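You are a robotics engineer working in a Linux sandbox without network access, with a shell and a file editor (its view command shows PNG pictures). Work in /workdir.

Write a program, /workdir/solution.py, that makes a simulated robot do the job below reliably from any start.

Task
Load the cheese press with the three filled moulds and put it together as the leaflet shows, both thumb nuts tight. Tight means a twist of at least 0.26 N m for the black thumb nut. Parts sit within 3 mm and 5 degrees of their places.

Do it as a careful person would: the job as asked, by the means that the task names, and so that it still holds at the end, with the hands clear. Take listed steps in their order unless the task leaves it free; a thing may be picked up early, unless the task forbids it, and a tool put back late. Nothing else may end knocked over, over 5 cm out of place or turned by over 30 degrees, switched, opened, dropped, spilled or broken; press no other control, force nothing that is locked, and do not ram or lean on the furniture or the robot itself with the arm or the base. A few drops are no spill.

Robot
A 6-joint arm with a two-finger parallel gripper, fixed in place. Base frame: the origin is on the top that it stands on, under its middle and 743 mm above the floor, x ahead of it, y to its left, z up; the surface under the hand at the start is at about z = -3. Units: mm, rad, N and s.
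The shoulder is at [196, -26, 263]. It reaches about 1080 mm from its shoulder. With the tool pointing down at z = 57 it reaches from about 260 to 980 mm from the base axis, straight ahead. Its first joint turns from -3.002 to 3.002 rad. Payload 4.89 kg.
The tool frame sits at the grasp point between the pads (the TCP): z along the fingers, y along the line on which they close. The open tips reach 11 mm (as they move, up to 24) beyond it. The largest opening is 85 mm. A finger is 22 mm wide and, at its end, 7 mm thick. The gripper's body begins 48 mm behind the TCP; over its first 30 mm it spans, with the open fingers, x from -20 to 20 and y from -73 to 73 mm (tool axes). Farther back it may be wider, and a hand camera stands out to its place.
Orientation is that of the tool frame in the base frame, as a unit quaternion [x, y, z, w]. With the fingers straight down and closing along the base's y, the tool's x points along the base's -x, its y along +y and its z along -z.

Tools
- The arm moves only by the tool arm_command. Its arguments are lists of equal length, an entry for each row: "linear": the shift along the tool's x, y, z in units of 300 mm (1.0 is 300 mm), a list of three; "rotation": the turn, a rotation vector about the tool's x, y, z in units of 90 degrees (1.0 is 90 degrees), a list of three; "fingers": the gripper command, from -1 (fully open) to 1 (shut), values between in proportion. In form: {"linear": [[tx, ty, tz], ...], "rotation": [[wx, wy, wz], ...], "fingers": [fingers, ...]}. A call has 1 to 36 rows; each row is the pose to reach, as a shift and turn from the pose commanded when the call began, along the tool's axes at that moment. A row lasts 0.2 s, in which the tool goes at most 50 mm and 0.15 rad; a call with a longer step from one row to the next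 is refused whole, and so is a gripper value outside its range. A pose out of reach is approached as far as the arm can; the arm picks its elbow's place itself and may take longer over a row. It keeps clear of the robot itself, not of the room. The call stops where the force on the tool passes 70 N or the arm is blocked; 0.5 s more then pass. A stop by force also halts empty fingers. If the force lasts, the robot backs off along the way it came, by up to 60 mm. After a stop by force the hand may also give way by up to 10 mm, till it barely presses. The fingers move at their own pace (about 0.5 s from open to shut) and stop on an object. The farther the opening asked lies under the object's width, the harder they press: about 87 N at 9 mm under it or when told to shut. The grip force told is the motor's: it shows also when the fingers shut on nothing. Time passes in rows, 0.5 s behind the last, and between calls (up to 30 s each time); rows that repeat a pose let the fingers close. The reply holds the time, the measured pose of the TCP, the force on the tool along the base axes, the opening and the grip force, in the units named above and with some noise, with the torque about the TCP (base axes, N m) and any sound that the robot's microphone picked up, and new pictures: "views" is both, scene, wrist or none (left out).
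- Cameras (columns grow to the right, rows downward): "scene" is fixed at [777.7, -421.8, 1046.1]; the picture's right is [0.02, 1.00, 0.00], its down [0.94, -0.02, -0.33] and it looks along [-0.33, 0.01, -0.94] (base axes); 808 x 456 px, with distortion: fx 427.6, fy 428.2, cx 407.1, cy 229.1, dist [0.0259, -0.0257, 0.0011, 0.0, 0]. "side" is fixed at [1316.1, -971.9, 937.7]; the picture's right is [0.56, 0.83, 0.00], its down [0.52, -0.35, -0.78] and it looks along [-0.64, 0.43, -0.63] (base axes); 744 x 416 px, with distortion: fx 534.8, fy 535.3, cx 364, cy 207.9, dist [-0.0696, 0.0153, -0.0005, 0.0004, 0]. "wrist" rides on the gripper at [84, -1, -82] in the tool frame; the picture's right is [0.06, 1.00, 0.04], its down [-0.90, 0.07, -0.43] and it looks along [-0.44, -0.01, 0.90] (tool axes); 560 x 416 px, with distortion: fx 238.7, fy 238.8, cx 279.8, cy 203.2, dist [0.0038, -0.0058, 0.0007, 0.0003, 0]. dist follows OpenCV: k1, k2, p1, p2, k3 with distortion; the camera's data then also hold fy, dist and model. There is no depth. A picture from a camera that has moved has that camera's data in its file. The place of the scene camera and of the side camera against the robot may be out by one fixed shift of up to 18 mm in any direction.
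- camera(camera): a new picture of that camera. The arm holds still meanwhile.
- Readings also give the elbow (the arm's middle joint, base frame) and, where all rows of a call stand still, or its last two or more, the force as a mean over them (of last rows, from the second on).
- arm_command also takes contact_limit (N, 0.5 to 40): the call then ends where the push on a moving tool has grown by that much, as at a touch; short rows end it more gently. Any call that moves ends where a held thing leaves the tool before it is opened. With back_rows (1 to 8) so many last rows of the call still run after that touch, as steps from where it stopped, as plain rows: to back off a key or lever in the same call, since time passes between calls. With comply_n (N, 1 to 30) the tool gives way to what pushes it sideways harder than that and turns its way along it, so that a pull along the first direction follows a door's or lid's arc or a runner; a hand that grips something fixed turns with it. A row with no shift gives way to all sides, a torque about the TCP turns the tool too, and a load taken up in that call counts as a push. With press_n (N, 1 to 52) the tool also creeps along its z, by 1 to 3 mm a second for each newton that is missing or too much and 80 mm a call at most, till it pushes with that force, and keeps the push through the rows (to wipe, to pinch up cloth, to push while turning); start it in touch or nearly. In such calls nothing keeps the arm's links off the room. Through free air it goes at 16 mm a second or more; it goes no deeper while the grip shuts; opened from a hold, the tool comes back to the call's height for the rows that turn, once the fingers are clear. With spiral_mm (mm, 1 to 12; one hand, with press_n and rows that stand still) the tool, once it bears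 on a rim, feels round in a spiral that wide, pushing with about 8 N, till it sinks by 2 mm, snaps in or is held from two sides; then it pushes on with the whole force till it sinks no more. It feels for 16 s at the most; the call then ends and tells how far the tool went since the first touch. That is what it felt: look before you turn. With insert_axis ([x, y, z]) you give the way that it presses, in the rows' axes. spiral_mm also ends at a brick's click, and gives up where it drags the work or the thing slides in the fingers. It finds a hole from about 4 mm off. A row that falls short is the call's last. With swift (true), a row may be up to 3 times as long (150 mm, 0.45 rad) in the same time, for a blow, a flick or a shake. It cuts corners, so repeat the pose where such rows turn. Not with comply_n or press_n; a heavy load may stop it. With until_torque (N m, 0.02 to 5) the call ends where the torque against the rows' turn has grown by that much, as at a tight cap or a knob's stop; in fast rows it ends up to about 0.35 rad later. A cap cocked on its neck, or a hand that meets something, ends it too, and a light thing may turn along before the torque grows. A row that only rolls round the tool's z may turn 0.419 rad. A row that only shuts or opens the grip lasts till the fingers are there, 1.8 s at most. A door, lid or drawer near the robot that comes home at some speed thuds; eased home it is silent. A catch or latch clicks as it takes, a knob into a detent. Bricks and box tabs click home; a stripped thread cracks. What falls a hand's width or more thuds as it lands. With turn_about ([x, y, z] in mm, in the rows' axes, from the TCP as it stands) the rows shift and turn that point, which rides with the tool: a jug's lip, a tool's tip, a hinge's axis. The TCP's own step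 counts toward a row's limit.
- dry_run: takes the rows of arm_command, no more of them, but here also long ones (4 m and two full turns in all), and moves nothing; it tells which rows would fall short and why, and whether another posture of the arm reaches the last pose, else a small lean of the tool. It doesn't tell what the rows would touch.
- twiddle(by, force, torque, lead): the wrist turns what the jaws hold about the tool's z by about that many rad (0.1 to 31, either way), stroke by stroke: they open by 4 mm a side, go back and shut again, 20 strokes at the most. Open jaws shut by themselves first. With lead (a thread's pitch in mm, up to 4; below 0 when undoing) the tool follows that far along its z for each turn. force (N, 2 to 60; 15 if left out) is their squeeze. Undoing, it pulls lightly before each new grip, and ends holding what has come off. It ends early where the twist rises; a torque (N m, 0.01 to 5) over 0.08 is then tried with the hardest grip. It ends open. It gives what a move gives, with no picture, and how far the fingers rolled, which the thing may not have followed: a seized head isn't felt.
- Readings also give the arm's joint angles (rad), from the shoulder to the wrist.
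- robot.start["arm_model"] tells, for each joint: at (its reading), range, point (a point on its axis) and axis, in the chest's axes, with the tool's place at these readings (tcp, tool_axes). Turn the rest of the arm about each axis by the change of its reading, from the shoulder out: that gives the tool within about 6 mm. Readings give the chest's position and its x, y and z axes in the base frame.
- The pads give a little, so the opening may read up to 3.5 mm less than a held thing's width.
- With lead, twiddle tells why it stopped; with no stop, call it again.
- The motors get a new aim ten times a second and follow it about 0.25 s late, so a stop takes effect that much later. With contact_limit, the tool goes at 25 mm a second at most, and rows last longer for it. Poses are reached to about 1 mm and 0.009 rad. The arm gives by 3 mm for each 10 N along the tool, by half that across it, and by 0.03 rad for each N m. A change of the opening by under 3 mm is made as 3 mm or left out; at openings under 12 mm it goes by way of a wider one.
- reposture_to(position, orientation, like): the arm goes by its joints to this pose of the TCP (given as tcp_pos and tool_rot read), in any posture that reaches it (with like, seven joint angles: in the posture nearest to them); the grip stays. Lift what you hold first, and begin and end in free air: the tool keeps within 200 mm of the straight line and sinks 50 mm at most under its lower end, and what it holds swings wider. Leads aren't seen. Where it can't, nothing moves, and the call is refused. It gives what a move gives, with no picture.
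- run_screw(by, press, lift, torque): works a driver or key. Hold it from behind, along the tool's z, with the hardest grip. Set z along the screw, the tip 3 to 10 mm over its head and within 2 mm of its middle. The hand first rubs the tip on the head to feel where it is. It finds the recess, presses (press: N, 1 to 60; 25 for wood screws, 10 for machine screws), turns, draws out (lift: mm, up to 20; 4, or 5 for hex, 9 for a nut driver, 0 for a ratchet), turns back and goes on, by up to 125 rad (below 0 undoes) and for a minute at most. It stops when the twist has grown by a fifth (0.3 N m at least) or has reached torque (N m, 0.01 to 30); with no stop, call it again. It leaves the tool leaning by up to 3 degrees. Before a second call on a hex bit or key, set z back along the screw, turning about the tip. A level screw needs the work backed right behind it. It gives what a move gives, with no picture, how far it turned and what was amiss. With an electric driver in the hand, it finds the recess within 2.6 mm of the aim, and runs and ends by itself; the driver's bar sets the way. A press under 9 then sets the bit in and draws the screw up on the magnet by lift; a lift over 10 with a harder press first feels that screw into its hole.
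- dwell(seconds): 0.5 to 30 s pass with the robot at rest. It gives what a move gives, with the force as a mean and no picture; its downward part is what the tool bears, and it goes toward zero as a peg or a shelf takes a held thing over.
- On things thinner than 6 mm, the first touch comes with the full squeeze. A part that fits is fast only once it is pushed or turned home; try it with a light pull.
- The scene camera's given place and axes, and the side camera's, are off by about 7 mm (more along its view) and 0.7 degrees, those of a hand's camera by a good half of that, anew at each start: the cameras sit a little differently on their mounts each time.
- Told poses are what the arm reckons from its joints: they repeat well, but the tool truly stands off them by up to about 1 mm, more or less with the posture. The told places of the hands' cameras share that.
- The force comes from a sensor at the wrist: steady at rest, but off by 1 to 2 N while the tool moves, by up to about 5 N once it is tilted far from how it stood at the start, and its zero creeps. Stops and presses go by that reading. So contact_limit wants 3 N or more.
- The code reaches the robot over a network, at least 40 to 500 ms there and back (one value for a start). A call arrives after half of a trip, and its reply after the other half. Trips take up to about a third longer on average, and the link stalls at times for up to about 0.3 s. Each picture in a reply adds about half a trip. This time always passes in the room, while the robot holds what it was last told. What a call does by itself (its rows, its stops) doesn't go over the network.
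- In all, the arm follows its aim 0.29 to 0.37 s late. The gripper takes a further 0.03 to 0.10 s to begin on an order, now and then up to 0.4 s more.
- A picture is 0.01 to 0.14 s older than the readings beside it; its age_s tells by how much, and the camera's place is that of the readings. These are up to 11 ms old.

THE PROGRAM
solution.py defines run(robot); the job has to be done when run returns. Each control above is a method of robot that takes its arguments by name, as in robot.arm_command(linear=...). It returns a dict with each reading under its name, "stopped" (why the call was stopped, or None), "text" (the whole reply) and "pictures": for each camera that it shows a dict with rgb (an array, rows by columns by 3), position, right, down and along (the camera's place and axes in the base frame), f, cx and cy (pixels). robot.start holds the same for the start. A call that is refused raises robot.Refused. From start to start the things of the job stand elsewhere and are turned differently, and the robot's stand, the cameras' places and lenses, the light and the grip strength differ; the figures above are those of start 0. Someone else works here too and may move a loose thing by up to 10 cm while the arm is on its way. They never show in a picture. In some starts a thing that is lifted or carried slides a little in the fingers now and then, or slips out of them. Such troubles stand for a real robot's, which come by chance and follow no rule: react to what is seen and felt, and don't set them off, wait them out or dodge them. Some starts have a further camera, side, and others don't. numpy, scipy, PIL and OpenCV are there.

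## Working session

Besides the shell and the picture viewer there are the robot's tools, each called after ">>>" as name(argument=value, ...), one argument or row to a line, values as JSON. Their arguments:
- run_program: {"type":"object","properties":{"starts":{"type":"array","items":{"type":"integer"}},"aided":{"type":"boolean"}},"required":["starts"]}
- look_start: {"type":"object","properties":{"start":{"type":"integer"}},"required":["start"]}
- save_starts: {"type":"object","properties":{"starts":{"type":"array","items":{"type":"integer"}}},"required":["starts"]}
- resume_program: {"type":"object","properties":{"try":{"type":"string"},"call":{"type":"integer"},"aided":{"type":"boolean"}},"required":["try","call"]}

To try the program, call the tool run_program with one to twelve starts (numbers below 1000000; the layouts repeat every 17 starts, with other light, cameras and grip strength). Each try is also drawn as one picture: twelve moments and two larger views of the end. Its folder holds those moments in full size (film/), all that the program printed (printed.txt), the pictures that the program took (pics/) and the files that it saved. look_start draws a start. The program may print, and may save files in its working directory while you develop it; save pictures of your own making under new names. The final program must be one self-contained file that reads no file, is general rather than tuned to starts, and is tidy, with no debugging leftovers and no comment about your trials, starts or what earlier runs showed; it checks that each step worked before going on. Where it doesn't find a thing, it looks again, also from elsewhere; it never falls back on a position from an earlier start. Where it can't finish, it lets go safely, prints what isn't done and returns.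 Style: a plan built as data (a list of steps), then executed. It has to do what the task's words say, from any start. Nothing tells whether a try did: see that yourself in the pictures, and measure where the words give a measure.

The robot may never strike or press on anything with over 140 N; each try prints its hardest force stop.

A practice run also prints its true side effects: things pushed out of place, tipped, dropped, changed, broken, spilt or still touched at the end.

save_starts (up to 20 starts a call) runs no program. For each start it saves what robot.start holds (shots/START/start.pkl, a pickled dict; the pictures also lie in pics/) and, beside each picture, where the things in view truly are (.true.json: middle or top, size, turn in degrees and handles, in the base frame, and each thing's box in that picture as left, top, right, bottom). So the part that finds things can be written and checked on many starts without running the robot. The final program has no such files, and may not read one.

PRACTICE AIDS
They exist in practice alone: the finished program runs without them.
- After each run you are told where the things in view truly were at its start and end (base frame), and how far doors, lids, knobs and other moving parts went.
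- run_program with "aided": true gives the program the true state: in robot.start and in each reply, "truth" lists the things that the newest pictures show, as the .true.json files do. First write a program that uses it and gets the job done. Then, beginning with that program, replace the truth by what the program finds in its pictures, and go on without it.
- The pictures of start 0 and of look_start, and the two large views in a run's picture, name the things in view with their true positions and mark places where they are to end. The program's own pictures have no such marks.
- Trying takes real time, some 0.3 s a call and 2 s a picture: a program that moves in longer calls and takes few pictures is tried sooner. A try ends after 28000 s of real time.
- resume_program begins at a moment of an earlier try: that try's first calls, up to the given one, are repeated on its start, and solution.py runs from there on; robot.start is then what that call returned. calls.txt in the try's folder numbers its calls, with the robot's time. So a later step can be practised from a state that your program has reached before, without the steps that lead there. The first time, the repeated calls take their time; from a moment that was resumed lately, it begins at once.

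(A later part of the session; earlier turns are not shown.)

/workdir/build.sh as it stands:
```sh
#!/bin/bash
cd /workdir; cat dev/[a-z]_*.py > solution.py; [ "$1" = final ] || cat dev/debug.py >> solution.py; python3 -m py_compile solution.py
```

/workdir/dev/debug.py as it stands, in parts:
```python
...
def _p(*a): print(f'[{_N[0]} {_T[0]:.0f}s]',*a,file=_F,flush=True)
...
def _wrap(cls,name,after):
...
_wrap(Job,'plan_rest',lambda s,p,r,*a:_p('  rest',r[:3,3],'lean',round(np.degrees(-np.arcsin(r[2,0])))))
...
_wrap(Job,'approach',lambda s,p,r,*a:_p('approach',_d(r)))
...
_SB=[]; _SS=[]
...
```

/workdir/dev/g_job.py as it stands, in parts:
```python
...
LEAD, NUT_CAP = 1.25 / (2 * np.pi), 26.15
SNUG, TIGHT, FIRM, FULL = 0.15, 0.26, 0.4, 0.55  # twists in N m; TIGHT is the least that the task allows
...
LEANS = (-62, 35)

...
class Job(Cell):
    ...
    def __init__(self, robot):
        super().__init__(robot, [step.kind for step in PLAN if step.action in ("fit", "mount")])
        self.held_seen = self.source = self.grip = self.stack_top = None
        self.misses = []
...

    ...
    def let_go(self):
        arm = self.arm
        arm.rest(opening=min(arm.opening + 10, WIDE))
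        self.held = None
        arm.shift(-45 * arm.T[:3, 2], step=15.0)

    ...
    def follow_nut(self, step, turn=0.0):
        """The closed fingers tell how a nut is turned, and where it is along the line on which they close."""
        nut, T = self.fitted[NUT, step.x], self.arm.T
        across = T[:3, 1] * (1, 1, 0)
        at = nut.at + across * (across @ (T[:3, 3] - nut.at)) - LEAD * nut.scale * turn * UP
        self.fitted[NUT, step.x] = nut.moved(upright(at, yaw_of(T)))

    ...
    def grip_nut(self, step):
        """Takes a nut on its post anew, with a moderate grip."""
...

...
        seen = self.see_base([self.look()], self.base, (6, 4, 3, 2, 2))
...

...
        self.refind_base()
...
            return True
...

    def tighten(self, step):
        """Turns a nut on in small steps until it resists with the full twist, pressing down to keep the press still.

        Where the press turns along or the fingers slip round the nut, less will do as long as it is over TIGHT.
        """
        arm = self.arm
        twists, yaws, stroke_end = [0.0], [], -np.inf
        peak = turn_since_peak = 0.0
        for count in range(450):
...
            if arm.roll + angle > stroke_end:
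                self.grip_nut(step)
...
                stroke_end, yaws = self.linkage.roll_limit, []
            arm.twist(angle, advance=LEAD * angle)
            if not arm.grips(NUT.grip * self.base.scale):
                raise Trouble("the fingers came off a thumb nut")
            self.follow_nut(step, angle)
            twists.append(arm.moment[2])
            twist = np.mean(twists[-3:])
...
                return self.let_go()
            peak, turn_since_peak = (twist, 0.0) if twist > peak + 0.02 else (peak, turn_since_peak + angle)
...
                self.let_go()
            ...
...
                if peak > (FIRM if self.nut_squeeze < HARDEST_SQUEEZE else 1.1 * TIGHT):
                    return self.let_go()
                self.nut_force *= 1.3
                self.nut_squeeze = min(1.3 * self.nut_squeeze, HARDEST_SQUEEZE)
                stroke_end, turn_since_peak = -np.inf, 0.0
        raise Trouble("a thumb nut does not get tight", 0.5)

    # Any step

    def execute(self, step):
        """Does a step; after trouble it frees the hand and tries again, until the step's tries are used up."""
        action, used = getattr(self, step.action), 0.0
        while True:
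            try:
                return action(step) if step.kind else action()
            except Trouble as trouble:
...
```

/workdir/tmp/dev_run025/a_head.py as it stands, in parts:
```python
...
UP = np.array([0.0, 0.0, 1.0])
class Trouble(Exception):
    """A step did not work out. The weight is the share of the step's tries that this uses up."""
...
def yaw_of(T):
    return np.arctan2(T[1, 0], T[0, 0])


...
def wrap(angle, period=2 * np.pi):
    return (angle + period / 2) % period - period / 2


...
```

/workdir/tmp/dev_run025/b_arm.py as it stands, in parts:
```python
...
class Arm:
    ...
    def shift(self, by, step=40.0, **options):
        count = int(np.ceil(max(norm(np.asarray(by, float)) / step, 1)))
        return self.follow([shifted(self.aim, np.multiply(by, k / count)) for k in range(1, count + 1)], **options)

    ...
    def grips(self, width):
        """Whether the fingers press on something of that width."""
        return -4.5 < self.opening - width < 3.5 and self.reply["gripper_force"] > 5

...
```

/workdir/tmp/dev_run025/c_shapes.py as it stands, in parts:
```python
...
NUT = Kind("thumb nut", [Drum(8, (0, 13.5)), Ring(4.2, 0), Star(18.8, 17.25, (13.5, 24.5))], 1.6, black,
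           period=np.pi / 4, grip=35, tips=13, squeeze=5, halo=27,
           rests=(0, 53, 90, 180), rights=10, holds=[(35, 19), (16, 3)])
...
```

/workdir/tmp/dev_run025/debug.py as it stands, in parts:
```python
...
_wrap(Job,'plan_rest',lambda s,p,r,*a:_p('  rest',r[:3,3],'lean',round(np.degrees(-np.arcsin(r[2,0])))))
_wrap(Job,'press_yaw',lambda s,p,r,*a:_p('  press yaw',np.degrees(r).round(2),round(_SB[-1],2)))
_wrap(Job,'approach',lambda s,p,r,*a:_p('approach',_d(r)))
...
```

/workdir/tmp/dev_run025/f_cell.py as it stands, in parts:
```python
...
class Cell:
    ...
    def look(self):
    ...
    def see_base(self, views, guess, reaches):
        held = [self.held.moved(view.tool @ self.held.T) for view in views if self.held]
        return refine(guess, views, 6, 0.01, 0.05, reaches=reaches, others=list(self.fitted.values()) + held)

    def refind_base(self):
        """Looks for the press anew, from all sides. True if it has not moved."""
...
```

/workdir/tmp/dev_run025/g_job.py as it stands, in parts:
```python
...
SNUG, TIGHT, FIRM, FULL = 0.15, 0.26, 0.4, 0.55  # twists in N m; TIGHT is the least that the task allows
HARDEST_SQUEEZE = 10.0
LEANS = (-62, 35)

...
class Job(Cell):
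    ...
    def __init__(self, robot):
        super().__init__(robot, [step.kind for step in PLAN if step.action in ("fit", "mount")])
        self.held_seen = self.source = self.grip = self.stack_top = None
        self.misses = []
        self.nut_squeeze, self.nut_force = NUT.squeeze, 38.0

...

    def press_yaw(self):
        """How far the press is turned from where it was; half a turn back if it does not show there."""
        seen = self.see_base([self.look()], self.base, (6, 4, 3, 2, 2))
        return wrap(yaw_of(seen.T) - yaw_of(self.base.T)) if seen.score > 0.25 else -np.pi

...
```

```bash
cd /workdir && cp -r dev tmp/dev_run025 && python3 - <<'E'
p='dev/g_job.py'; s=open(p).read()
a=s.index('    def press_yaw(self):'); b=s.index('    # Any step')
s=s[:a]+'''    def press_seems_turned(self, yaws):
        """Adds the heading of the press to those seen before. True if it has changed, or the press does not show."""
        seen = self.see_base([self.look()], self.base, (6, 4, 3, 2, 2))
        yaws.append(wrap(yaw_of(seen.T) - yaw_of(self.base.T)))
        return seen.score < 0.2 or max(yaws) - yaws[-1] > 0.03

    def steady_press(self):
        """Measures the press anew, and raises the push on the nuts if it has turned along. False if no more helps."""
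        before, push = yaw_of(self.base.T), self.nut_push
        self.refind_base()
        if wrap(before - yaw_of(self.base.T)) < 0.02:
            return True
        self.nut_push = HARDEST_PUSH
        return push < HARDEST_PUSH

    def tighten(self, step):
        """Turns a nut on in small steps until it resists with the full twist, pressing down to keep the press still.

        Where the press turns along or the fingers slip round the nut, less will do as long as it is over TIGHT.
        """
        arm = self.arm
        twists, yaws, stroke_end = [0.0], [], -np.inf
        peak = turn_since_peak = 0.0
        for count in range(450):
            nearly_home = count < 3 or peak > TIGHT or max(twists[-3:]) > 1.3 * SNUG
            angle = 0.02 if nearly_home else 0.06 if max(twists[-2:]) > 0.08 else 0.15
            if arm.roll + angle > stroke_end:
                self.grip_nut(step)
                arm.shift(-self.nut_push * UP)
                stroke_end, yaws = self.linkage.roll_limit, []
            arm.twist(angle, advance=LEAD * angle)
            if not arm.grips(NUT.grip * self.base.scale):
                raise Trouble("the fingers came off a thumb nut")
            self.follow_nut(step, angle)
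            twists.append(arm.moment[2])
            twist = np.mean(twists[-3:])
            if twist > FULL or twists[-1] > 1.5 * FULL:
                return self.let_go()
            peak, turn_since_peak = (twist, 0.0) if twist > peak + 0.02 else (peak, turn_since_peak + angle)
            if max(twists[-4:]) > SNUG and count % (2 if peak > TIGHT else 4) == 0 and self.press_seems_turned(yaws):
                self.let_go()
                if peak > FIRM or not self.steady_press():
                    if peak > 1.1 * TIGHT:
                        return
                    raise Trouble("the press turns along with a thumb nut", 0.34)
                stroke_end = -np.inf
            elif turn_since_peak > 1.8 and peak > SNUG:
                if peak > (FIRM if self.nut_squeeze < HARDEST_SQUEEZE else 1.1 * TIGHT):
                    return self.let_go()
                self.nut_force *= 1.3
                self.nut_squeeze = min(1.3 * self.nut_squeeze, HARDEST_SQUEEZE)
                stroke_end, turn_since_peak = -np.inf, 0.0
        raise Trouble("a thumb nut does not get tight", 0.5)

'''+s[b:]
s=s.replace('HARDEST_SQUEEZE = 10.0\n','HARDEST_SQUEEZE, HARDEST_PUSH = 10.0, 12.0  # how far the fingers and the arm are sent past the touch\n')
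s=s.replace('self.nut_squeeze, self.nut_force = NUT.squeeze, 38.0','self.nut_squeeze, self.nut_force, self.nut_push = NUT.squeeze, 38.0, 4.0')
open(p,'w').write(s)
p='dev/debug.py'; s=open(p).read()
s=s.replace("_wrap(Job,'press_yaw',lambda s,p,r,*a:_p('  press yaw',np.degrees(r).round(2),round(_SB[-1],2)))","_wrap(Job,'press_seems_turned',lambda s,p,r,*a:_p('  press yaw',np.degrees(a[0][-1]).round(2),round(_SB[-1],2),'TURNED' if r else ''))\n_wrap(Job,'steady_press',lambda s,p,r,*a:_p('  steady',r,s.nut_push))")
open(p,'w').write(s)
E
awk 'length>120' dev/[a-z]_*.py; ./build.sh; sed -n 163,236p dev/f_cell.py; sed -n 4,48p dev/b_arm.py
```

```text
    def obstacles(self, but=None):
        things = [thing for thing in self.fixtures() + self.loose if thing is not but]
        return np.vstack([np.zeros((0, 3))] + [thing.point(thing.kind.skin) for thing in things])

    def gaps(self, T, opening, points):
        """The room left around the fingers and around the rest of the hand."""
        local = apply(inverse(T), points)
        local = local[np.all(np.abs(local - (25, 0, -60)) < (110, 105, 120), 1)]
        gaps = []
        for box in hand_boxes(opening):
            gaps.append(box.distance(local).min(initial=30.0))
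            if len(gaps) > 4:
                lowest = T[2, 3] + np.minimum(box.low * T[2, :3], box.high * T[2, :3]).sum()
                gaps.append(lowest - self.base.at[2] - 15)
        return min(gaps[:4]), min(gaps[4:])

    def arm_cost(self, T, points):
        """A price for the links coming near things; infinite out of reach."""
        state = self.linkage.solve(T, 4)
        if state is None or abs(state[0]) > self.linkage.roll_limit + 0.04:
            return np.inf
        lowest = min(min(a[2], b[2]) - radius for a, b, radius in state[1][2:])
        points = points[points[:, 2] > min(lowest - 15, self.base.at[2] + 100)]
        gaps = [line_distance(points, a, b).min(initial=500.0) - radius for a, b, radius in state[1]]
        return 1.2 * max(0, 3 - gaps[0]) + 0.3 * max(0, 15 - min(*gaps[1:], lowest - self.base.at[2] - 20)) ** 2

    def roll_to(self, T):
        """How far the last joint has to turn to get to a pose."""
        return abs(self.linkage.solve(T)[0] - self.arm.roll)

    def route_cost(self, stops, opening, points):
        poses = [self.arm.T]
        for stop in stops:
            leg = self.linkage.line(poses[-1], stop, 25.0)
            if leg is None:
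                return np.inf
            poses += leg
        cost = 0.3 * len(poses)
        for T in poses[1:]:
            near = points[(norm(points - T[:3, 3]) < 230) & (points[:, 2] > T[2, 3] - 110)]
            gap = min(self.gaps(T, opening, near))
            if self.held:
                held = self.held.moved(T @ self.held.T)
                gap = min(gap, held.kind.bounds.distance(held.local(near)).min(initial=30.0))
            cost += 0.3 * max(0, 20 - gap) ** 2 + 1000 * (gap < -2) + 0.3 * self.arm_cost(T, points)
        return cost

    def raised(self, T, height):
        """The pose lifted to a height, and drawn toward the robot as far as it has to be."""
        T = shifted(T, max(height - T[2, 3], 0) * UP)
        inward = unit((self.linkage.origin - T[:3, 3]) * (1, 1, 0))
        return next((U for U in (shifted(T, k * inward) for k in range(0, 250, 5)) if self.linkage.solve(U, 6)), T)

    def travel(self, goal, opening=None):
        points = self.obstacles()
        opening = None if self.held else opening
        width = max(self.arm.opening, opening or 0)
        routes = [[goal]] + [[self.raised(self.arm.T, height), self.raised(goal, height), goal]
                             for height in self.base.at[2] + np.array([130, 175, 220, 255, 290, 350])]
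        costs = [self.route_cost(route, width, points) for route in routes]
        if min(costs) == np.inf:
            raise OutOfReach("there is no way to a pose")
        if not self.arm.move(*routes[np.argmin(costs)], opening=opening, step=30.0 if self.held else 45.0):
            if self.arm.reply["stopped"]:
                raise Trouble(f"the arm was stopped on its way ({self.arm.reply['stopped']})")
            raise OutOfReach("the arm fell short of a pose")
        if norm((goal - self.arm.aim)[:3, 3]) > 1.5:
            self.arm.move(goal)

    def reachable(self, T):
        """The pose, or the nearest one turned about the vertical that the last joint allows."""
        turned = (upright(T[:3, 3], turn) @ pose(-T[:3, 3]) @ T for turn in (0, 0.15, -0.15, 0.3, -0.3))
        return next((U for U in turned if self.linkage.reaches(U)), None)

class Linkage:
    """The arm's links and limits in its elbow-up posture, taken from the robot's own model."""

    def __init__(self, start):
        model = start["arm_model"]
        chest = np.array(start["chest position"], float)
        point, axis = np.array(model["point"]) + chest, np.array(model["axis"])
        side = unit(axis[1])
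        self.origin = point[0]
        self.upper = norm(np.cross(point[3] - point[1], side))
        self.fore = norm(np.cross(point[4] - point[3], side))
        self.upper_side, self.fore_side, self.wrist_side = (point[[1, 3, 6]] - point[0]) @ side
        self.wrist = norm(np.cross(point[6] - point[5], axis[6]))
        self.tool = (np.array(model["tcp"]) + chest - point[5]) @ axis[6]
        self.roll_limit = model["range"][6][1] - 0.08

    def solve(self, T, spare=8.0):
        """The last joint's angle and the links as (end, end, radius), or None out of reach."""
        z = T[:3, 2]
        head = T[:3, 3] - self.tool * z
        out = head - self.origin
        if norm(out[:2]) < self.wrist_side + 100:
            return None
        pan = np.arctan2(out[1], out[0]) - np.arcsin(self.wrist_side / norm(out[:2]))
        ahead, side = heading(pan), heading(pan + np.pi / 2)
        if abs(side @ z) > 0.85:
            return None
        back = unit(np.cross(side, z))
        neck = head + self.wrist * back
        x, y = (neck - self.origin) @ ahead, neck[2] - self.origin[2]
        span = np.hypot(x, y)
        if not 150 < span < self.upper + self.fore - spare:
            return None
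        lift = np.arctan2(y, x) + np.arccos((self.upper ** 2 + span ** 2 - self.fore ** 2) / (2 * self.upper * span))
        elbow = self.origin + self.upper * (np.cos(lift) * ahead + np.sin(lift) * UP)
        wrist = neck - (self.wrist_side - self.fore_side) * side
        links = [(self.origin + self.upper_side * side, elbow + self.upper_side * side, 62),
                 (elbow + self.upper_side * side, elbow + self.fore_side * side, 66),
                 (elbow + self.fore_side * side, wrist, 48), (wrist - 20 * side, neck, 50),
                 (neck + 20 * back, head, 50), (head - 20 * z, T[:3, 3] - 135 * z, 42)]
        return np.arctan2(np.cross(back, T[:3, 0]) @ z, back @ T[:3, 0]), links

    def reaches(self, T, spare=8.0):
        state = self.solve(T, spare)
        return state is not None and abs(state[0]) < self.roll_limit
```

```bash
cd /workdir && ls runs/025_start86/film && python3 - <<'E'
import cv2,glob,numpy as np
fs=sorted(glob.glob('runs/025_start86/film/*.png'))
im=[cv2.imread(f) for f in fs]; print(im[0].shape)
im=[cv2.resize(i,(480,int(480*i.shape[0]/i.shape[1]))) for i in im]
cv2.imwrite('tmp/o.png',np.vstack([np.hstack(im[k:k+3]) for k in range(0,12,3)]))
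E
```

```text
00_0s.png
01_44s.png
02_89s.png
03_128s.png
04_191s.png
05_279s.png
06_437s.png
07_604s.png
08_788s.png
09_920s.png
10_1076s.png
11_1234s.png
(400, 640, 3)
```

View /workdir/tmp/o.png

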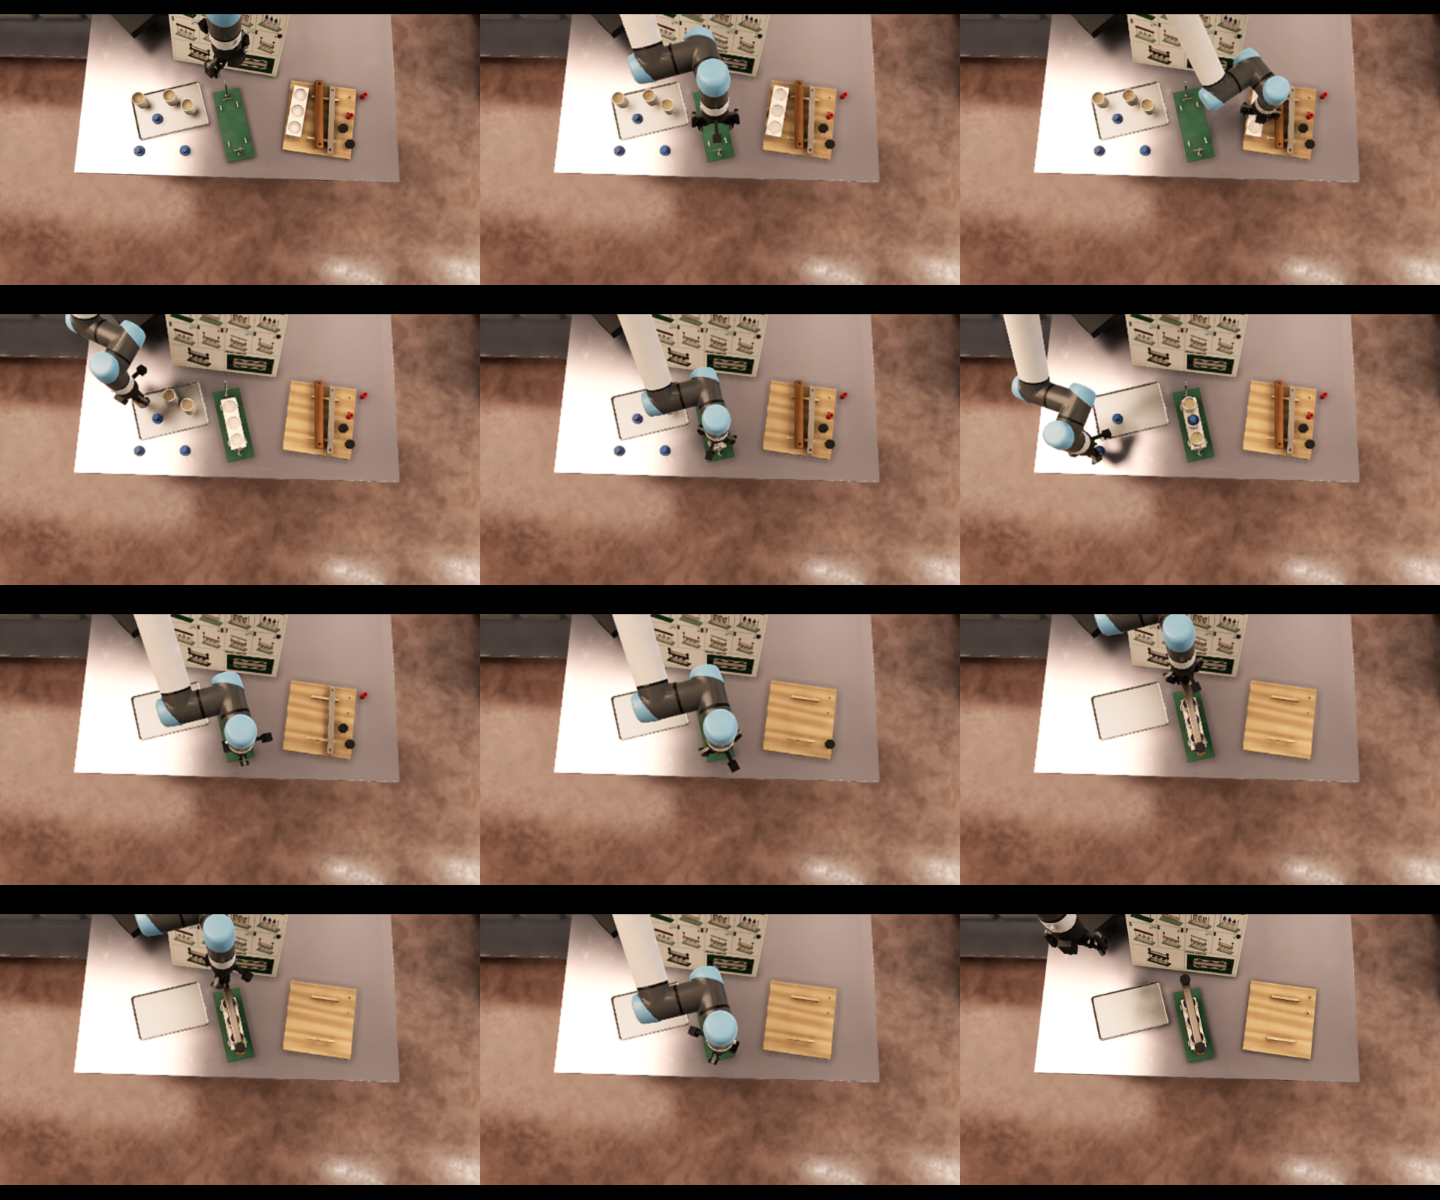

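>>> run_program(
  starts=[74,34,42,60,75,81],
)

```text
start 74: the program ran to its end; ended at 338 s after 143 calls; force stops 0; side effects: none; picture: runs/027_start74/film.png
truly, at the start (base frame, mm): cheese press base middle [479.0, -541.0, 68.0], turned 107.0 degrees; filled cheese mould middle [556.0, -851.0, 19.0], turned -15.0 degrees; blue follower middle [398.0, -886.0, 12.0], turned -176.0 degrees; filled cheese mould middle [367.0, -838.0, 23.0], turned 42.0 degrees; blue follower middle [453.0, -839.0, 12.0], turned 62.0 degrees; filled cheese mould middle [384.0, -761.0, 23.0], turned -20.0 degrees; blue follower middle [495.0, -785.0, 12.0], turned 67.0 degrees; wooden press bar middle [470.0, -270.0, 15.0], turned 167.0 degrees; steel top bar middle [487.0, -211.0, 10.0], turned 176.0 degrees; white drip block middle [471.0, -341.0, 6.0], turned -7.0 degrees; red spring middle [403.0, -31.0, 5.0], turned -113.0 degrees; red spring middle [416.0, -141.0, 13.0], turned -38.0 degrees; black thumb nut middle [510.0, -67.0, 3.0], turned 94.0 degrees; black thumb nut middle [601.0, -145.0, 10.0], turned 33.0 degrees; cheese press leaflet middle [179.0, -501.0, 119.0], turned 88.0 degrees; press parts board middle [483.0, -249.0, 0.0], turned 83.0 degrees
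truly, at the end (base frame, mm): cheese press base middle [480.0, -543.0, 68.0], turned 107.0 degrees; filled cheese mould middle [560.0, -951.0, 19.0], turned -15.0 degrees; blue follower middle [398.0, -886.0, 12.0], turned -176.0 degrees; filled cheese mould middle [480.0, -542.0, 36.0], turned 39.0 degrees; blue follower middle [453.0, -839.0, 12.0], turned 62.0 degrees; filled cheese mould middle [499.0, -605.0, 36.0], turned -132.0 degrees; blue follower middle [495.0, -785.0, 12.0], turned 67.0 degrees; wooden press bar middle [470.0, -270.0, 15.0], turned 167.0 degrees; steel top bar middle [488.0, -211.0, 10.0], turned 176.0 degrees; white drip block middle [480.0, -543.0, 8.0], turned 108.0 degrees; red spring middle [403.0, -31.0, 5.0], turned -113.0 degrees; red spring middle [416.0, -141.0, 13.0], turned -38.0 degrees; black thumb nut middle [510.0, -67.0, 3.0], turned 94.0 degrees; black thumb nut middle [601.0, -145.0, 10.0], turned 33.0 degrees; steel curd tray middle [423.0, -839.0, -4.0], turned 72.0 degrees
Stopped: the mould is out of reach. Not done: fit mould, fit follower, fit wooden bar, fit spring, fit steel bar, feel stack, mount thumb nut, tighten thumb nut, stand back.

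start 34: the program ran to its end; ended at 1061 s after 750 calls; force stops 0; side effects: none; picture: runs/027_start34/film.png
truly, at the start (base frame, mm): cheese press base middle [534.0, -468.0, 74.0], turned -167.0 degrees; filled cheese mould middle [458.0, -822.0, 29.0], turned -68.0 degrees; blue follower middle [531.0, -853.0, 19.0], turned 170.0 degrees; filled cheese mould middle [484.0, -746.0, 29.0], turned 70.0 degrees; blue follower middle [551.0, -782.0, 19.0], turned -124.0 degrees; filled cheese mould middle [488.0, -662.0, 29.0], turned 152.0 degrees; blue follower middle [561.0, -666.0, 19.0], turned 115.0 degrees; wooden press bar middle [585.0, -199.0, 21.0], turned 0.0 degrees; steel top bar middle [594.0, -133.0, 16.0], turned -179.0 degrees; white drip block middle [595.0, -262.0, 13.0], turned -4.0 degrees; red spring middle [443.0, 48.0, 12.0], turned 72.0 degrees; red spring middle [523.0, -62.0, 19.0], turned 76.0 degrees; black thumb nut middle [612.0, -6.0, 9.0], turned 19.0 degrees; black thumb nut middle [676.0, -89.0, 16.0], turned 25.0 degrees; press parts board middle [589.0, -166.0, 7.0], turned 86.0 degrees
truly, at the end (base frame, mm): cheese press base middle [533.0, -468.0, 74.0], turned -167.0 degrees; filled cheese mould middle [595.0, -454.0, 41.0], turned 135.0 degrees; blue follower middle [594.0, -454.0, 72.0], turned -178.0 degrees; filled cheese mould middle [533.0, -468.0, 42.0], turned 103.0 degrees; blue follower middle [472.0, -482.0, 72.0], turned 29.0 degrees; filled cheese mould middle [472.0, -482.0, 42.0], turned -5.0 degrees; blue follower middle [533.0, -468.0, 72.0], turned 118.0 degrees; wooden press bar middle [533.0, -467.0, 97.0], turned 13.0 degrees; steel top bar middle [533.0,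 -467.0, 137.0], turned -167.0 degrees; white drip block middle [534.0, -468.0, 15.0], turned 13.0 degrees; red spring middle [644.0, -442.0, 119.0], turned 4.0 degrees; red spring middle [422.0, -492.0, 121.0], turned 139.0 degrees; black thumb nut middle [422.0, -493.0, 153.0], turned -13.0 degrees; black thumb nut middle [644.0, -442.0, 152.0], turned -73.0 degrees; cheese press leaflet middle [221.0, -453.0, 124.0], turned 100.0 degrees
The press is loaded and put together, and both thumb nuts are tight.

start 42: the program ran to its end; ended at 1572 s after 1559 calls; force stops 0; side effects: none; picture: runs/027_start42/film.png
truly, at the start (base frame, mm): cheese press base middle [565.0, -439.0, 73.0], turned -175.0 degrees; filled cheese mould middle [537.0, -755.0, 28.0], turned -123.0 degrees; blue follower middle [611.0, -755.0, 18.0], turned 33.0 degrees; filled cheese mould middle [733.0, -744.0, 24.0], turned -130.0 degrees; blue follower middle [712.0, -546.0, 14.0], turned -107.0 degrees; filled cheese mould middle [529.0, -593.0, 28.0], turned 55.0 degrees; blue follower middle [602.0, -586.0, 18.0], turned -80.0 degrees; wooden press bar middle [526.0, -114.0, 20.0], turned -9.0 degrees; steel top bar middle [541.0, -49.0, 16.0], turned 171.0 degrees; white drip block middle [583.0, -202.0, 12.0], turned -179.0 degrees; red spring middle [427.0, 84.0, 11.0], turned 12.0 degrees; red spring middle [488.0, 10.0, 19.0], turned -60.0 degrees; black thumb nut middle [571.0, -2.0, 16.0], turned 122.0 degrees; black thumb nut middle [622.0, 19.0, 16.0], turned -75.0 degrees; cheese press leaflet middle [288.0, -509.0, 122.0], turned 91.0 degrees; press parts board middle [538.0, -88.0, 6.0], turned 89.0 degrees
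truly, at the end (base frame, mm): cheese press base middle [565.0, -438.0, 73.0], turned -176.0 degrees; filled cheese mould middle [566.0, -438.0, 41.0], turned -132.0 degrees; blue follower middle [627.0, -433.0, 71.0], turned -1.0 degrees; filled cheese mould middle [628.0, -433.0, 41.0], turned -97.0 degrees; blue follower middle [502.0, -442.0, 72.0], turned 27.0 degrees; filled cheese mould middle [502.0, -442.0, 41.0], turned 59.0 degrees; blue follower middle [566.0, -438.0, 72.0], turned -73.0 degrees; wooden press bar middle [565.0, -438.0, 97.0], turned 4.0 degrees; steel top bar middle [566.0, -437.0, 137.0], turned -176.0 degrees; white drip block middle [565.0, -438.0, 14.0], turned -176.0 degrees; red spring middle [451.0, -445.0, 120.0], turned 66.0 degrees; red spring middle [678.0, -429.0, 119.0], turned -117.0 degrees; black thumb nut middle [679.0, -430.0, 151.0], turned 117.0 degrees; black thumb nut middle [451.0, -446.0, 153.0], turned 52.0 degrees; cheese press leaflet middle [288.0, -509.0, 122.0], turned 91.0 degrees
The press is loaded and put together, and both thumb nuts are tight.

start 60: the program ran to its end; ended at 1166 s after 841 calls; force stops 0; side effects: none; picture: runs/027_start60/film.png
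truly, at the start (base frame, mm): cheese press base middle [505.0, -421.0, 81.0], turned -30.0 degrees; filled cheese mould middle [385.0, -803.0, 32.0], turned 124.0 degrees; blue follower middle [584.0, -809.0, 17.0], turned -157.0 degrees; filled cheese mould middle [378.0, -697.0, 32.0], turned -58.0 degrees; blue follower middle [488.0, -705.0, 21.0], turned -143.0 degrees; filled cheese mould middle [423.0, -622.0, 32.0], turned -104.0 degrees; blue follower middle [597.0, -697.0, 17.0], turned 88.0 degrees; wooden press bar middle [553.0, -120.0, 24.0], turned -12.0 degrees; steel top bar middle [542.0, -61.0, 19.0], turned -7.0 degrees; white drip block middle [452.0, -212.0, 15.0], turned 10.0 degrees; red spring middle [384.0, 86.0, 14.0], turned -149.0 degrees; red spring middle [480.0, -4.0, 22.0], turned 74.0 degrees; black thumb nut middle [614.0, -5.0, 19.0], turned 35.0 degrees; black thumb nut middle [666.0, 14.0, 19.0], turned -91.0 degrees; press parts board middle [544.0, -105.0, 8.0], turned 90.0 degrees
truly, at the end (base frame, mm): cheese press base middle [507.0, -418.0, 81.0], turned -32.0 degrees; filled cheese mould middle [448.0, -382.0, 46.0], turned -88.0 degrees; blue follower middle [448.0, -382.0, 79.0], turned -29.0 degrees; filled cheese mould middle [565.0, -455.0, 46.0], turned -180.0 degrees; blue follower middle [565.0, -455.0, 79.0], turned 114.0 degrees; filled cheese mould middle [506.0, -418.0, 46.0], turned -106.0 degrees; blue follower middle [507.0, -419.0, 79.0], turned 85.0 degrees; wooden press bar middle [507.0, -419.0, 107.0], turned -32.0 degrees; steel top bar middle [506.0, -418.0, 150.0], turned -32.0 degrees; white drip block middle [507.0, -419.0, 17.0], turned -32.0 degrees; red spring middle [612.0, -484.0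, 131.0], turned -105.0 degrees; red spring middle [403.0, -353.0, 131.0], turned 33.0 degrees; black thumb nut middle [402.0, -352.0, 166.0], turned -74.0 degrees; black thumb nut middle [611.0, -483.0, 166.0], turned 158.0 degrees; cheese press leaflet middle [187.0, -504.0, 126.0], turned 83.0 degrees
The press is loaded and put together, and both thumb nuts are tight.

start 75: the program ran to its end; ended at 2352 s after 1110 calls; force stops 0; side effects: none; picture: runs/027_start75/film.png
truly, at the start (base frame, mm): cheese press base middle [539.0, -330.0, 74.0], turned -6.0 degrees; filled cheese mould middle [526.0, -766.0, 28.0], turned 95.0 degrees; blue follower middle [605.0, -690.0, 17.0], turned 99.0 degrees; filled cheese mould middle [496.0, -699.0, 28.0], turned -115.0 degrees; blue follower middle [709.0, -669.0, 13.0], turned 10.0 degrees; filled cheese mould middle [502.0, -636.0, 28.0], turned 82.0 degrees; blue follower middle [702.0, -590.0, 13.0], turned -51.0 degrees; wooden press bar middle [556.0, -76.0, 20.0], turned -12.0 degrees; steel top bar middle [562.0, -17.0, 15.0], turned 174.0 degrees; white drip block middle [626.0, -158.0, 11.0], turned -4.0 degrees; red spring middle [459.0, -107.0, 18.0], turned -70.0 degrees; red spring middle [566.0, 66.0, 18.0], turned 80.0 degrees; black thumb nut middle [605.0, 36.0, 15.0], turned -179.0 degrees; black thumb nut middle [652.0, 43.0, 15.0], turned -139.0 degrees; press parts board middle [558.0, -55.0, 5.0], turned 84.0 degrees; cheese press leaflet middle [241.0, -311.0, 121.0], turned 92.0 degrees
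truly, at the end (base frame, mm): cheese press base middle [537.0, -330.0, 74.0], turned -7.0 degrees; filled cheese mould middle [537.0, -329.0, 41.0], turned 99.0 degrees; blue follower middle [536.0, -330.0, 72.0], turned 111.0 degrees; filled cheese mould middle [602.0, -338.0, 41.0], turned -51.0 degrees; blue follower middle [474.0, -322.0, 72.0], turned 153.0 degrees; filled cheese mould middle [473.0, -322.0, 41.0], turned -135.0 degrees; blue follower middle [601.0, -337.0, 72.0], turned -168.0 degrees; wooden press bar middle [538.0, -331.0, 98.0], turned -7.0 degrees; steel top bar middle [537.0, -330.0, 139.0], turned 173.0 degrees; white drip block middle [537.0, -330.0, 13.0], turned -7.0 degrees; red spring middle [653.0, -344.0, 122.0], turned 4.0 degrees; red spring middle [422.0, -316.0, 120.0], turned 33.0 degrees; black thumb nut middle [653.0, -344.0, 155.0], turned 55.0 degrees; black thumb nut middle [422.0, -315.0, 154.0], turned -175.0 degrees; cheese press leaflet middle [241.0, -312.0, 121.0], turned 92.0 degrees
The press is loaded and put together, and both thumb nuts are tight.

start 81: the program ran to its end; ended at 1146 s after 834 calls; force stops 0; side effects: none; picture: runs/027_start81/film.png
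truly, at the start (base frame, mm): cheese press base middle [605.0, -356.0, 81.0], turned -32.0 degrees; filled cheese mould middle [611.0, -721.0, 28.0], turned -116.0 degrees; blue follower middle [681.0, -679.0, 16.0], turned 149.0 degrees; filled cheese mould middle [642.0, -617.0, 28.0], turned -47.0 degrees; blue follower middle [734.0, -547.0, 12.0], turned -63.0 degrees; filled cheese mould middle [556.0, -574.0, 28.0], turned -26.0 degrees; blue follower middle [617.0, -549.0, 16.0], turned -96.0 degrees; wooden press bar middle [584.0, -74.0, 20.0], turned -8.0 degrees; steel top bar middle [590.0, -21.0, 14.0], turned 176.0 degrees; white drip block middle [589.0, -170.0, 10.0], turned 0.0 degrees; red spring middle [483.0, 62.0, 18.0], turned 27.0 degrees; red spring middle [529.0, 37.0, 18.0], turned -163.0 degrees; black thumb nut middle [637.0, 49.0, 14.0], turned 38.0 degrees; black thumb nut middle [720.0, 34.0, 14.0], turned 122.0 degrees; press parts board middle [586.0, -64.0, 3.0], turned 85.0 degrees; cheese press leaflet middle [294.0, -435.0, 118.0], turned 104.0 degrees
truly, at the end (base frame, mm): cheese press base middle [601.0, -349.0, 81.0], turned -35.0 degrees; filled cheese mould middle [661.0, -392.0, 43.0], turned 39.0 degrees; blue follower middle [541.0, -307.0, 79.0], turned 74.0 degrees; filled cheese mould middle [540.0, -308.0, 43.0], turned -152.0 degrees; blue follower middle [601.0, -349.0, 79.0], turned -58.0 degrees; filled cheese mould middle [601.0, -350.0, 43.0], turned -11.0 degrees; blue follower middle [661.0, -391.0, 79.0], turned 9.0 degrees; wooden press bar middle [601.0, -349.0, 108.0], turned -35.0 degrees; steel top bar middle [600.0, -350.0, 154.0], turned 145.0 degrees; white drip block middle [601.0,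 -350.0, 12.0], turned -35.0 degrees; red spring middle [493.0, -274.0, 134.0], turned -17.0 degrees; red spring middle [708.0, -426.0, 134.0], turned -110.0 degrees; black thumb nut middle [493.0, -273.0, 172.0], turned -25.0 degrees; black thumb nut middle [708.0, -426.0, 172.0], turned 70.0 degrees; cheese press leaflet middle [294.0, -435.0, 118.0], turned 104.0 degrees
The press is loaded and put together, and both thumb nuts are tight.
```

```bash
cd /workdir; grep -v '\]    \. ' runs/027_start74/dbg.txt | tail -42 | cut -c1-200; echo; python3 tmp/story.py runs/027_start75 | cut -c1-190 | head -90
```

```text
[92 226s]   hold True 
[92 226s]   base True d [ 0.03 -0.18  0.  ] r [ 0.    0.   -0.08] sc 0.52 [0.52, 0.52]
[94 234s] lowered -0.7 mould [-0.32 -0.03 -0.68] F [-0.1 -0.2  0.3]
[97 238s]   base True d [ 0.2  -0.14  0.  ] r [ 0.    0.   -0.16] sc 0.51 [0.51, 0.51]
[97 238s]   sits True d [ 0.81 -0.94  1.04] r [0. 0. 0.] sc 0.79
[97 238s] === STEP fit mould 68.0 real 276
[97 238s]   grip mould 28.1 lean -20 w 47 open 65 depth 28 slack 11.3
[97 238s]   grip mould 28.1 lean -20 w 47 open 65 depth 28 slack 11.3
[99 242s] scan + ['mould [ 555.  -849.5   -8.1] yaw 0.0 tilt 0.0 sc 0.79', 'follower [ 452.  -838.7   -7.6] yaw 0.0 tilt 0.0 sc 0.76', 'follower [ 397.4 -886.1   -8.3] yaw 0.0 tilt 0.0 sc 0.75', 'foll
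[99 242s]   grip mould 28.0 lean -20 w 47 open 65 depth 28 slack 11.3
[101 244s]   shows close_in mould 0.12
[109 261s] inspect close_in mould [ 555.  -849.5   -8.1] yaw 0.0 tilt 0.0 sc 0.79 -> None 
[109 261s] suspects [ 559.39 -850.51   -7.13] []
[109 261s] suspects [ 559.39 -850.51   -7.13] []
[111 270s] suspects [ 479.24 -842.64  -10.14] [([494.0, -762.0, 43.0], 0.67), ([548.0, -924.0, 43.0], 0.67), ([554.0, -933.0, 17.0], 0.62), ([497.0, -765.0, 17.0], 0.54), ([353.0, -888.0, 43.0], 0.54)
[119 290s] inspect hunt mould [ 484.5 -788.3   43.5] yaw 160.0 tilt 90.0 sc 0.67 -> None 
[127 309s] inspect hunt mould [ 557.9 -950.3   43.5] yaw -160.0 tilt 90.0 sc 0.67 -> mould [ 559.7 -949.6  -10.1] yaw 0.0 tilt 0.4 sc 0.71 
[127 309s] TROUBLE in plan_grip the mould is out of reach
[127 309s] TROUBLE in approach the mould is out of reach
[127 309s] TROUBLE in fit the mould is out of reach
[129 316s] TROUBLE in plan_grip the mould is out of reach
[129 316s] TROUBLE in approach the mould is out of reach
[129 316s] TROUBLE in fit the mould is out of reach
[131 320s] TROUBLE in plan_grip the mould is out of reach
[131 320s] TROUBLE in approach the mould is out of reach
[131 320s] TROUBLE in fit the mould is out of reach
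[133 323s] TROUBLE in plan_grip the mould is out of reach
[133 323s] TROUBLE in approach the mould is out of reach
[133 323s] TROUBLE in fit the mould is out of reach
[135 326s] TROUBLE in plan_grip the mould is out of reach
[135 326s] TROUBLE in approach the mould is out of reach
[135 326s] TROUBLE in fit the mould is out of reach
[137 329s] TROUBLE in plan_grip the mould is out of reach
[137 329s] TROUBLE in approach the mould is out of reach
[137 329s] TROUBLE in fit the mould is out of reach
[139 332s] TROUBLE in plan_grip the mould is out of reach
[139 332s] TROUBLE in approach the mould is out of reach
[139 332s] TROUBLE in fit the mould is out of reach
[141 334s] TROUBLE in plan_grip the mould is out of reach
[141 334s] TROUBLE in approach the mould is out of reach
[141 334s] TROUBLE in fit the mould is out of reach
[143 337s] real 361 cpu 56

== runs/027_start75
 [86] fit mould 68.0: low4.7
 [167] fit wooden bar 0.0: low63.7 low64.8 low64.2 low64.3 low65.1
 [204] fit spring -122.0: low-3.3
 [249] fit steel bar 0.0: low20.2 low17.0 low16.3 low16.7 low16.8
 [287] mount thumb nut -122.0: SLIP s ih- ih- s ih- ih- s ih(8,0.41) ia- s s ih- ih- s ih(3,0.43) ia- s ih- s ih- ih- s ih(9,0.41) ia- s s ih- ih- s ih(7,0.40) ia- s ih- ih- s ih- ih- s ih- 
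 [679] mount thumb nut 122.0: ia(158,0.41) <692 fingers met something beside the thumb nut> <694 fingers met something beside the thumb nut> ia- s ih(93,0.48) ia(91,0.49) set90 ia(94,0.53) s
 real 3403 cpu 419
```

```bash
cd /workdir && sed -n 66,236p dev/g_job.py
```

```text
    # Taking a part

    def holds_from_above(self, thing):
        kind, scale = thing.kind, thing.scale
        if kind.long:
            yaws, slides = (0, np.pi), np.arange(-40, 41, 10)
        else:
            yaws, slides = np.radians(np.arange(0, 360, 15)), (0,)
        tips = max(kind.tips * scale, 1 if thing.at[2] - self.base.at[2] < 15 * scale else -3)
        pad = 14.0 if kind is MOULD else 8.0
        depth = kind.height * scale - tips
        for lean, yaw, slide in itertools.product(range(0, -51, -5), yaws, slides):
            slant = np.radians(lean)
            height = tips + pad * np.cos(slant) + 11 * abs(np.sin(slant)) * (kind.long or kind is NUT)
            T = (thing.T @ hand(slide * heading(yaw) + height * UP, yaw, slant)
                 @ pose((0, 0, pad - finger_reach(kind.grip * scale))))
            price = (8 - lean if lean else 0) + 0.3 * abs(slide + 20 * (kind is BLOCK))
            yield Hold(price, T, kind.grip * scale, depth, 0.4 * depth - 0.6 * min(tips, 0))

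    @staticmethod
    def holds_when_fallen(thing):
        """Across the part's axis, leaning so that it can be stood up; or by its ends, to lay it elsewhere."""
        kind, scale, axis, floor = thing.kind, thing.scale, thing.T[:3, 2], thing.lowest()
        skin = thing.point(kind.skin)
        for yaw in np.arctan2(axis[1], axis[0]) + np.radians(np.arange(0, 360, 15)):
            along = abs(heading(yaw + np.pi / 2) @ axis)
            ways = (itertools.product(kind.holds, range(LEANS[1], LEANS[0], -5)) if along < 0.1 else
                    itertools.product([(kind.height, kind.height / 2)], (0, -15, -30)) if along > 0.98 else ())
            for ((width, height), lean), aside in itertools.product(ways, (0, -7, 7)):
                width, spot, slant = width * scale, thing.point(height * UP) + aside * heading(yaw), np.radians(lean)
                room = (spot[2] - floor - 1 - 11 * abs(np.sin(slant))) / np.cos(slant)
                for pad in {min(room, 8.0), min(room, 3.5)} if room > -2.5 else ():
                    T = hand(spot, yaw, slant) @ pose((0, 0, pad - finger_reach(width)))
                    depth = pad + ((spot - skin) @ T[:3, 2]).max()
                    price = 15 - 1.5 * pad + 0.1 * abs(lean) + 4 * abs(aside)
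                    price += righting(thing.moved(inverse(T) @ thing.T), width)[0]
                    yield Hold(price, T, width, depth, 0.55 * depth if along > 0.5 else max(pad - 1, 2.5))

    def plan_grip(self, thing, step):
        """The best hold, with the opening to come with and two poses to look from on the way."""
        points = self.obstacles(but=thing)
        near = points[norm(points - thing.at) < 260]
        skin, fallen = thing.point(thing.kind.skin), has_fallen(thing)
        misses = [T for T in self.misses if norm(T[:3, 3] - thing.middle) < 55]
        best = None
        for hold in (self.holds_when_fallen if fallen else self.holds_from_above)(thing):
            T, limit = hold.T, best.price if best else np.inf
            price = hold.price + 35 * sum(likeness_of_holds(T, miss) for miss in misses)
            if price >= limit or not self.linkage.reaches(T, 12):
                continue
            close = T @ pose((0, 0, -65))
            far = close if fallen else self.raised(T @ pose((0 if thing.kind.long else -50, 0, -150)), 0)
            if not (self.linkage.reaches(close) and self.linkage.reaches(far, 5)):
                continue
            price += self.roll_to(T) + max(self.arm_cost(U, points) for U in (T, close, far))
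            if thing.kind is BLOCK and price < limit:
                price += self.plan_seat(thing.moved(inverse(T) @ thing.T), step)[0]
            if fallen:
                wider = skin[np.abs((skin - T[:3, 3]) @ T[:3, 1]) > hold.width / 2 + 3]
                price += 8 * max(0, 2 - self.gaps(T, hold.width + 6, wider)[0]) ** 2
            for spare, extra in ((18, 0), (12, 3), (7, 10)):
                opening = min(hold.width + spare, WIDE)
                extra += 2 * spare * bool(misses)
                if price + extra < limit:
                    fingers, body = np.min([self.gaps(U, opening, near) for U in (T, T @ pose((0, 0, -25)), close)], 0)
                    total = price + extra + 2 * max(0, 5 - fingers) ** 2 + 0.5 * max(0, 12 - body) ** 2
                    if total < limit:
                        limit, best = total, Grip(total, *hold[1:], opening, close, far)
        if not best:
            raise Trouble(f"the {thing.kind.name} is out of reach")
        return best

    def shows_well(self, thing, view):
        """How well the picture agrees with the part being where it is thought to be."""
        others = [other for other in self.loose + self.fixtures()
                  if norm(other.at - thing.at) > 12 or other.kind is not thing.kind]
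        return refine(thing, [view], 0.2, 0.2, 0.002, reaches=(3, 2), others=others).score

    def close_in(self, guess, step):
        """Comes close over an upright part and measures it from two places. None if it is not there."""
        kind = guess.kind
        self.travel(self.plan_grip(guess, step).far, WIDE)
        far = self.look()
        self.scan(far, guess.at, 170)
        thing = min(self.all_of(kind), key=lambda thing: norm(thing.at - guess.at), default=None)
        if not thing or norm(thing.at - guess.at) > 40:
            if self.shows_well(guess, far) < 0.3:
                return None
            thing = guess
            self.renew(kind, [thing] + self.all_of(kind))
        self.travel(self.plan_grip(thing, step).close)
        close = self.look()
        others = [other for other in self.loose + self.fixtures() if other is not thing]
        exact = refine(thing, [far, close], tilt=0.05 if kind.long else 0, reaches=(8, 6, 4, 3, 2, 2), others=others)
        if kind.long:
            rival = best_of(refine(start, [far, close], tilt=0.05, others=others) for start in exact.slid())
            exact = rival if rival.score > exact.score + 0.04 else exact
        if self.is_odd(exact) or self.shows_well(exact, close) < 0.42:
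            exact = self.inspect(thing)
        self.loose.remove(thing)
        return exact

    def approach(self, step):
        """Finds and measures the part of the step's kind that is best taken next; one on the press comes first."""
        kind = step.kind
        for _ in range(5):
            if self.stray is not None or not self.all_of(kind):
                self.hunt(kind)
            if not self.all_of(kind):
                raise Trouble(f"no {kind.name} was found", 0.5)
            guess = min(self.all_of(kind), key=lambda thing: (BASE.bounds.distance(self.base.local(thing.middle)) > 15,
                                                              self.plan_grip(thing, step).price))
            if self.is_odd(guess):
                thing = self.inspect(guess)
                self.loose.remove(guess)
            else:
                thing = self.close_in(guess, step)
            if thing and kind is SPRING and thing.T[2, 2] < 0.3:
                either_end_up = (thing, thing.turned((np.pi, 0, 0)))
                thing = min(either_end_up, key=lambda spring: self.plan_grip(spring, step).price)
            if thing:
                self.loose.append(thing.settled())
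                return self.loose[-1]
            if len(self.all_of(kind)) < self.missing(kind):
                self.stray = guess.at
        raise Trouble(f"the {kind.name} is not where it seemed to be", 0.25)

    def check_there(self, thing):
        if not self.misses and self.shows_well(thing, self.look()) < (0.1 if has_fallen(thing) else 0.22):
            raise Trouble(f"the {thing.kind.name} has moved")

    def reach_for(self, thing, grip):
        """Brings the open fingers down around the part."""
        arm = self.arm
        arm.move(grip.T @ pose((0, 0, -grip.depth - 16)), step=12.0, opening=grip.opening)
        self.check_there(thing)
        if not arm.move(grip.T, step=3.0, contact_limit=6):
            if (inverse(arm.T) @ grip.T)[2, 3] > grip.slack:
                raise Trouble(f"the fingers met something beside the {thing.kind.name}")
            arm.shift(-(finger_reach(grip.width) - finger_reach(arm.opening) + 0.3) * arm.T[:3, 2])
        self.check_there(thing)

    def take(self, thing, step):
        kind, arm = thing.kind, self.arm
        grip = self.plan_grip(thing, step)
        if norm(turn_of(inverse(arm.T) @ grip.close)) > 0.1 or norm((arm.T - grip.close)[:3, 3]) > 25:
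            self.travel(grip.close)
        try:
            self.reach_for(thing, grip)
            arm.rest(opening=grip.width - kind.squeeze)
            if not arm.grips(grip.width):
                raise Trouble(f"the fingers did not close on the {kind.name}")
        except Trouble:
            self.misses.append(grip.T)
            arm.rest(opening=grip.opening)
            arm.move(grip.close, step=15.0)
            raise
        view = self.look()
        if not kind.long and not self.is_odd(thing):
            self.free_spots.append(thing.at)
        self.loose.remove(thing)
        self.source, self.grip, self.misses = thing, grip, []
        self.held = self.centred(thing.moved(inverse(view.tool) @ thing.T))
        self.held_seen = self.see_held(view, self.held, 0.1, (4, 3, 2, 2))
        if not arm.move(self.raised(arm.aim, arm.aim[2, 3] + 16), step=4.0, contact_limit=14):
            self.misses.append(grip.T)
            self.leave()
            raise Trouble(f"the {kind.name} did not come up")
        arm.move(self.raised(grip.close, grip.T[2, 3] + 50), step=15.0)
        self.check_hold(self.look())
```

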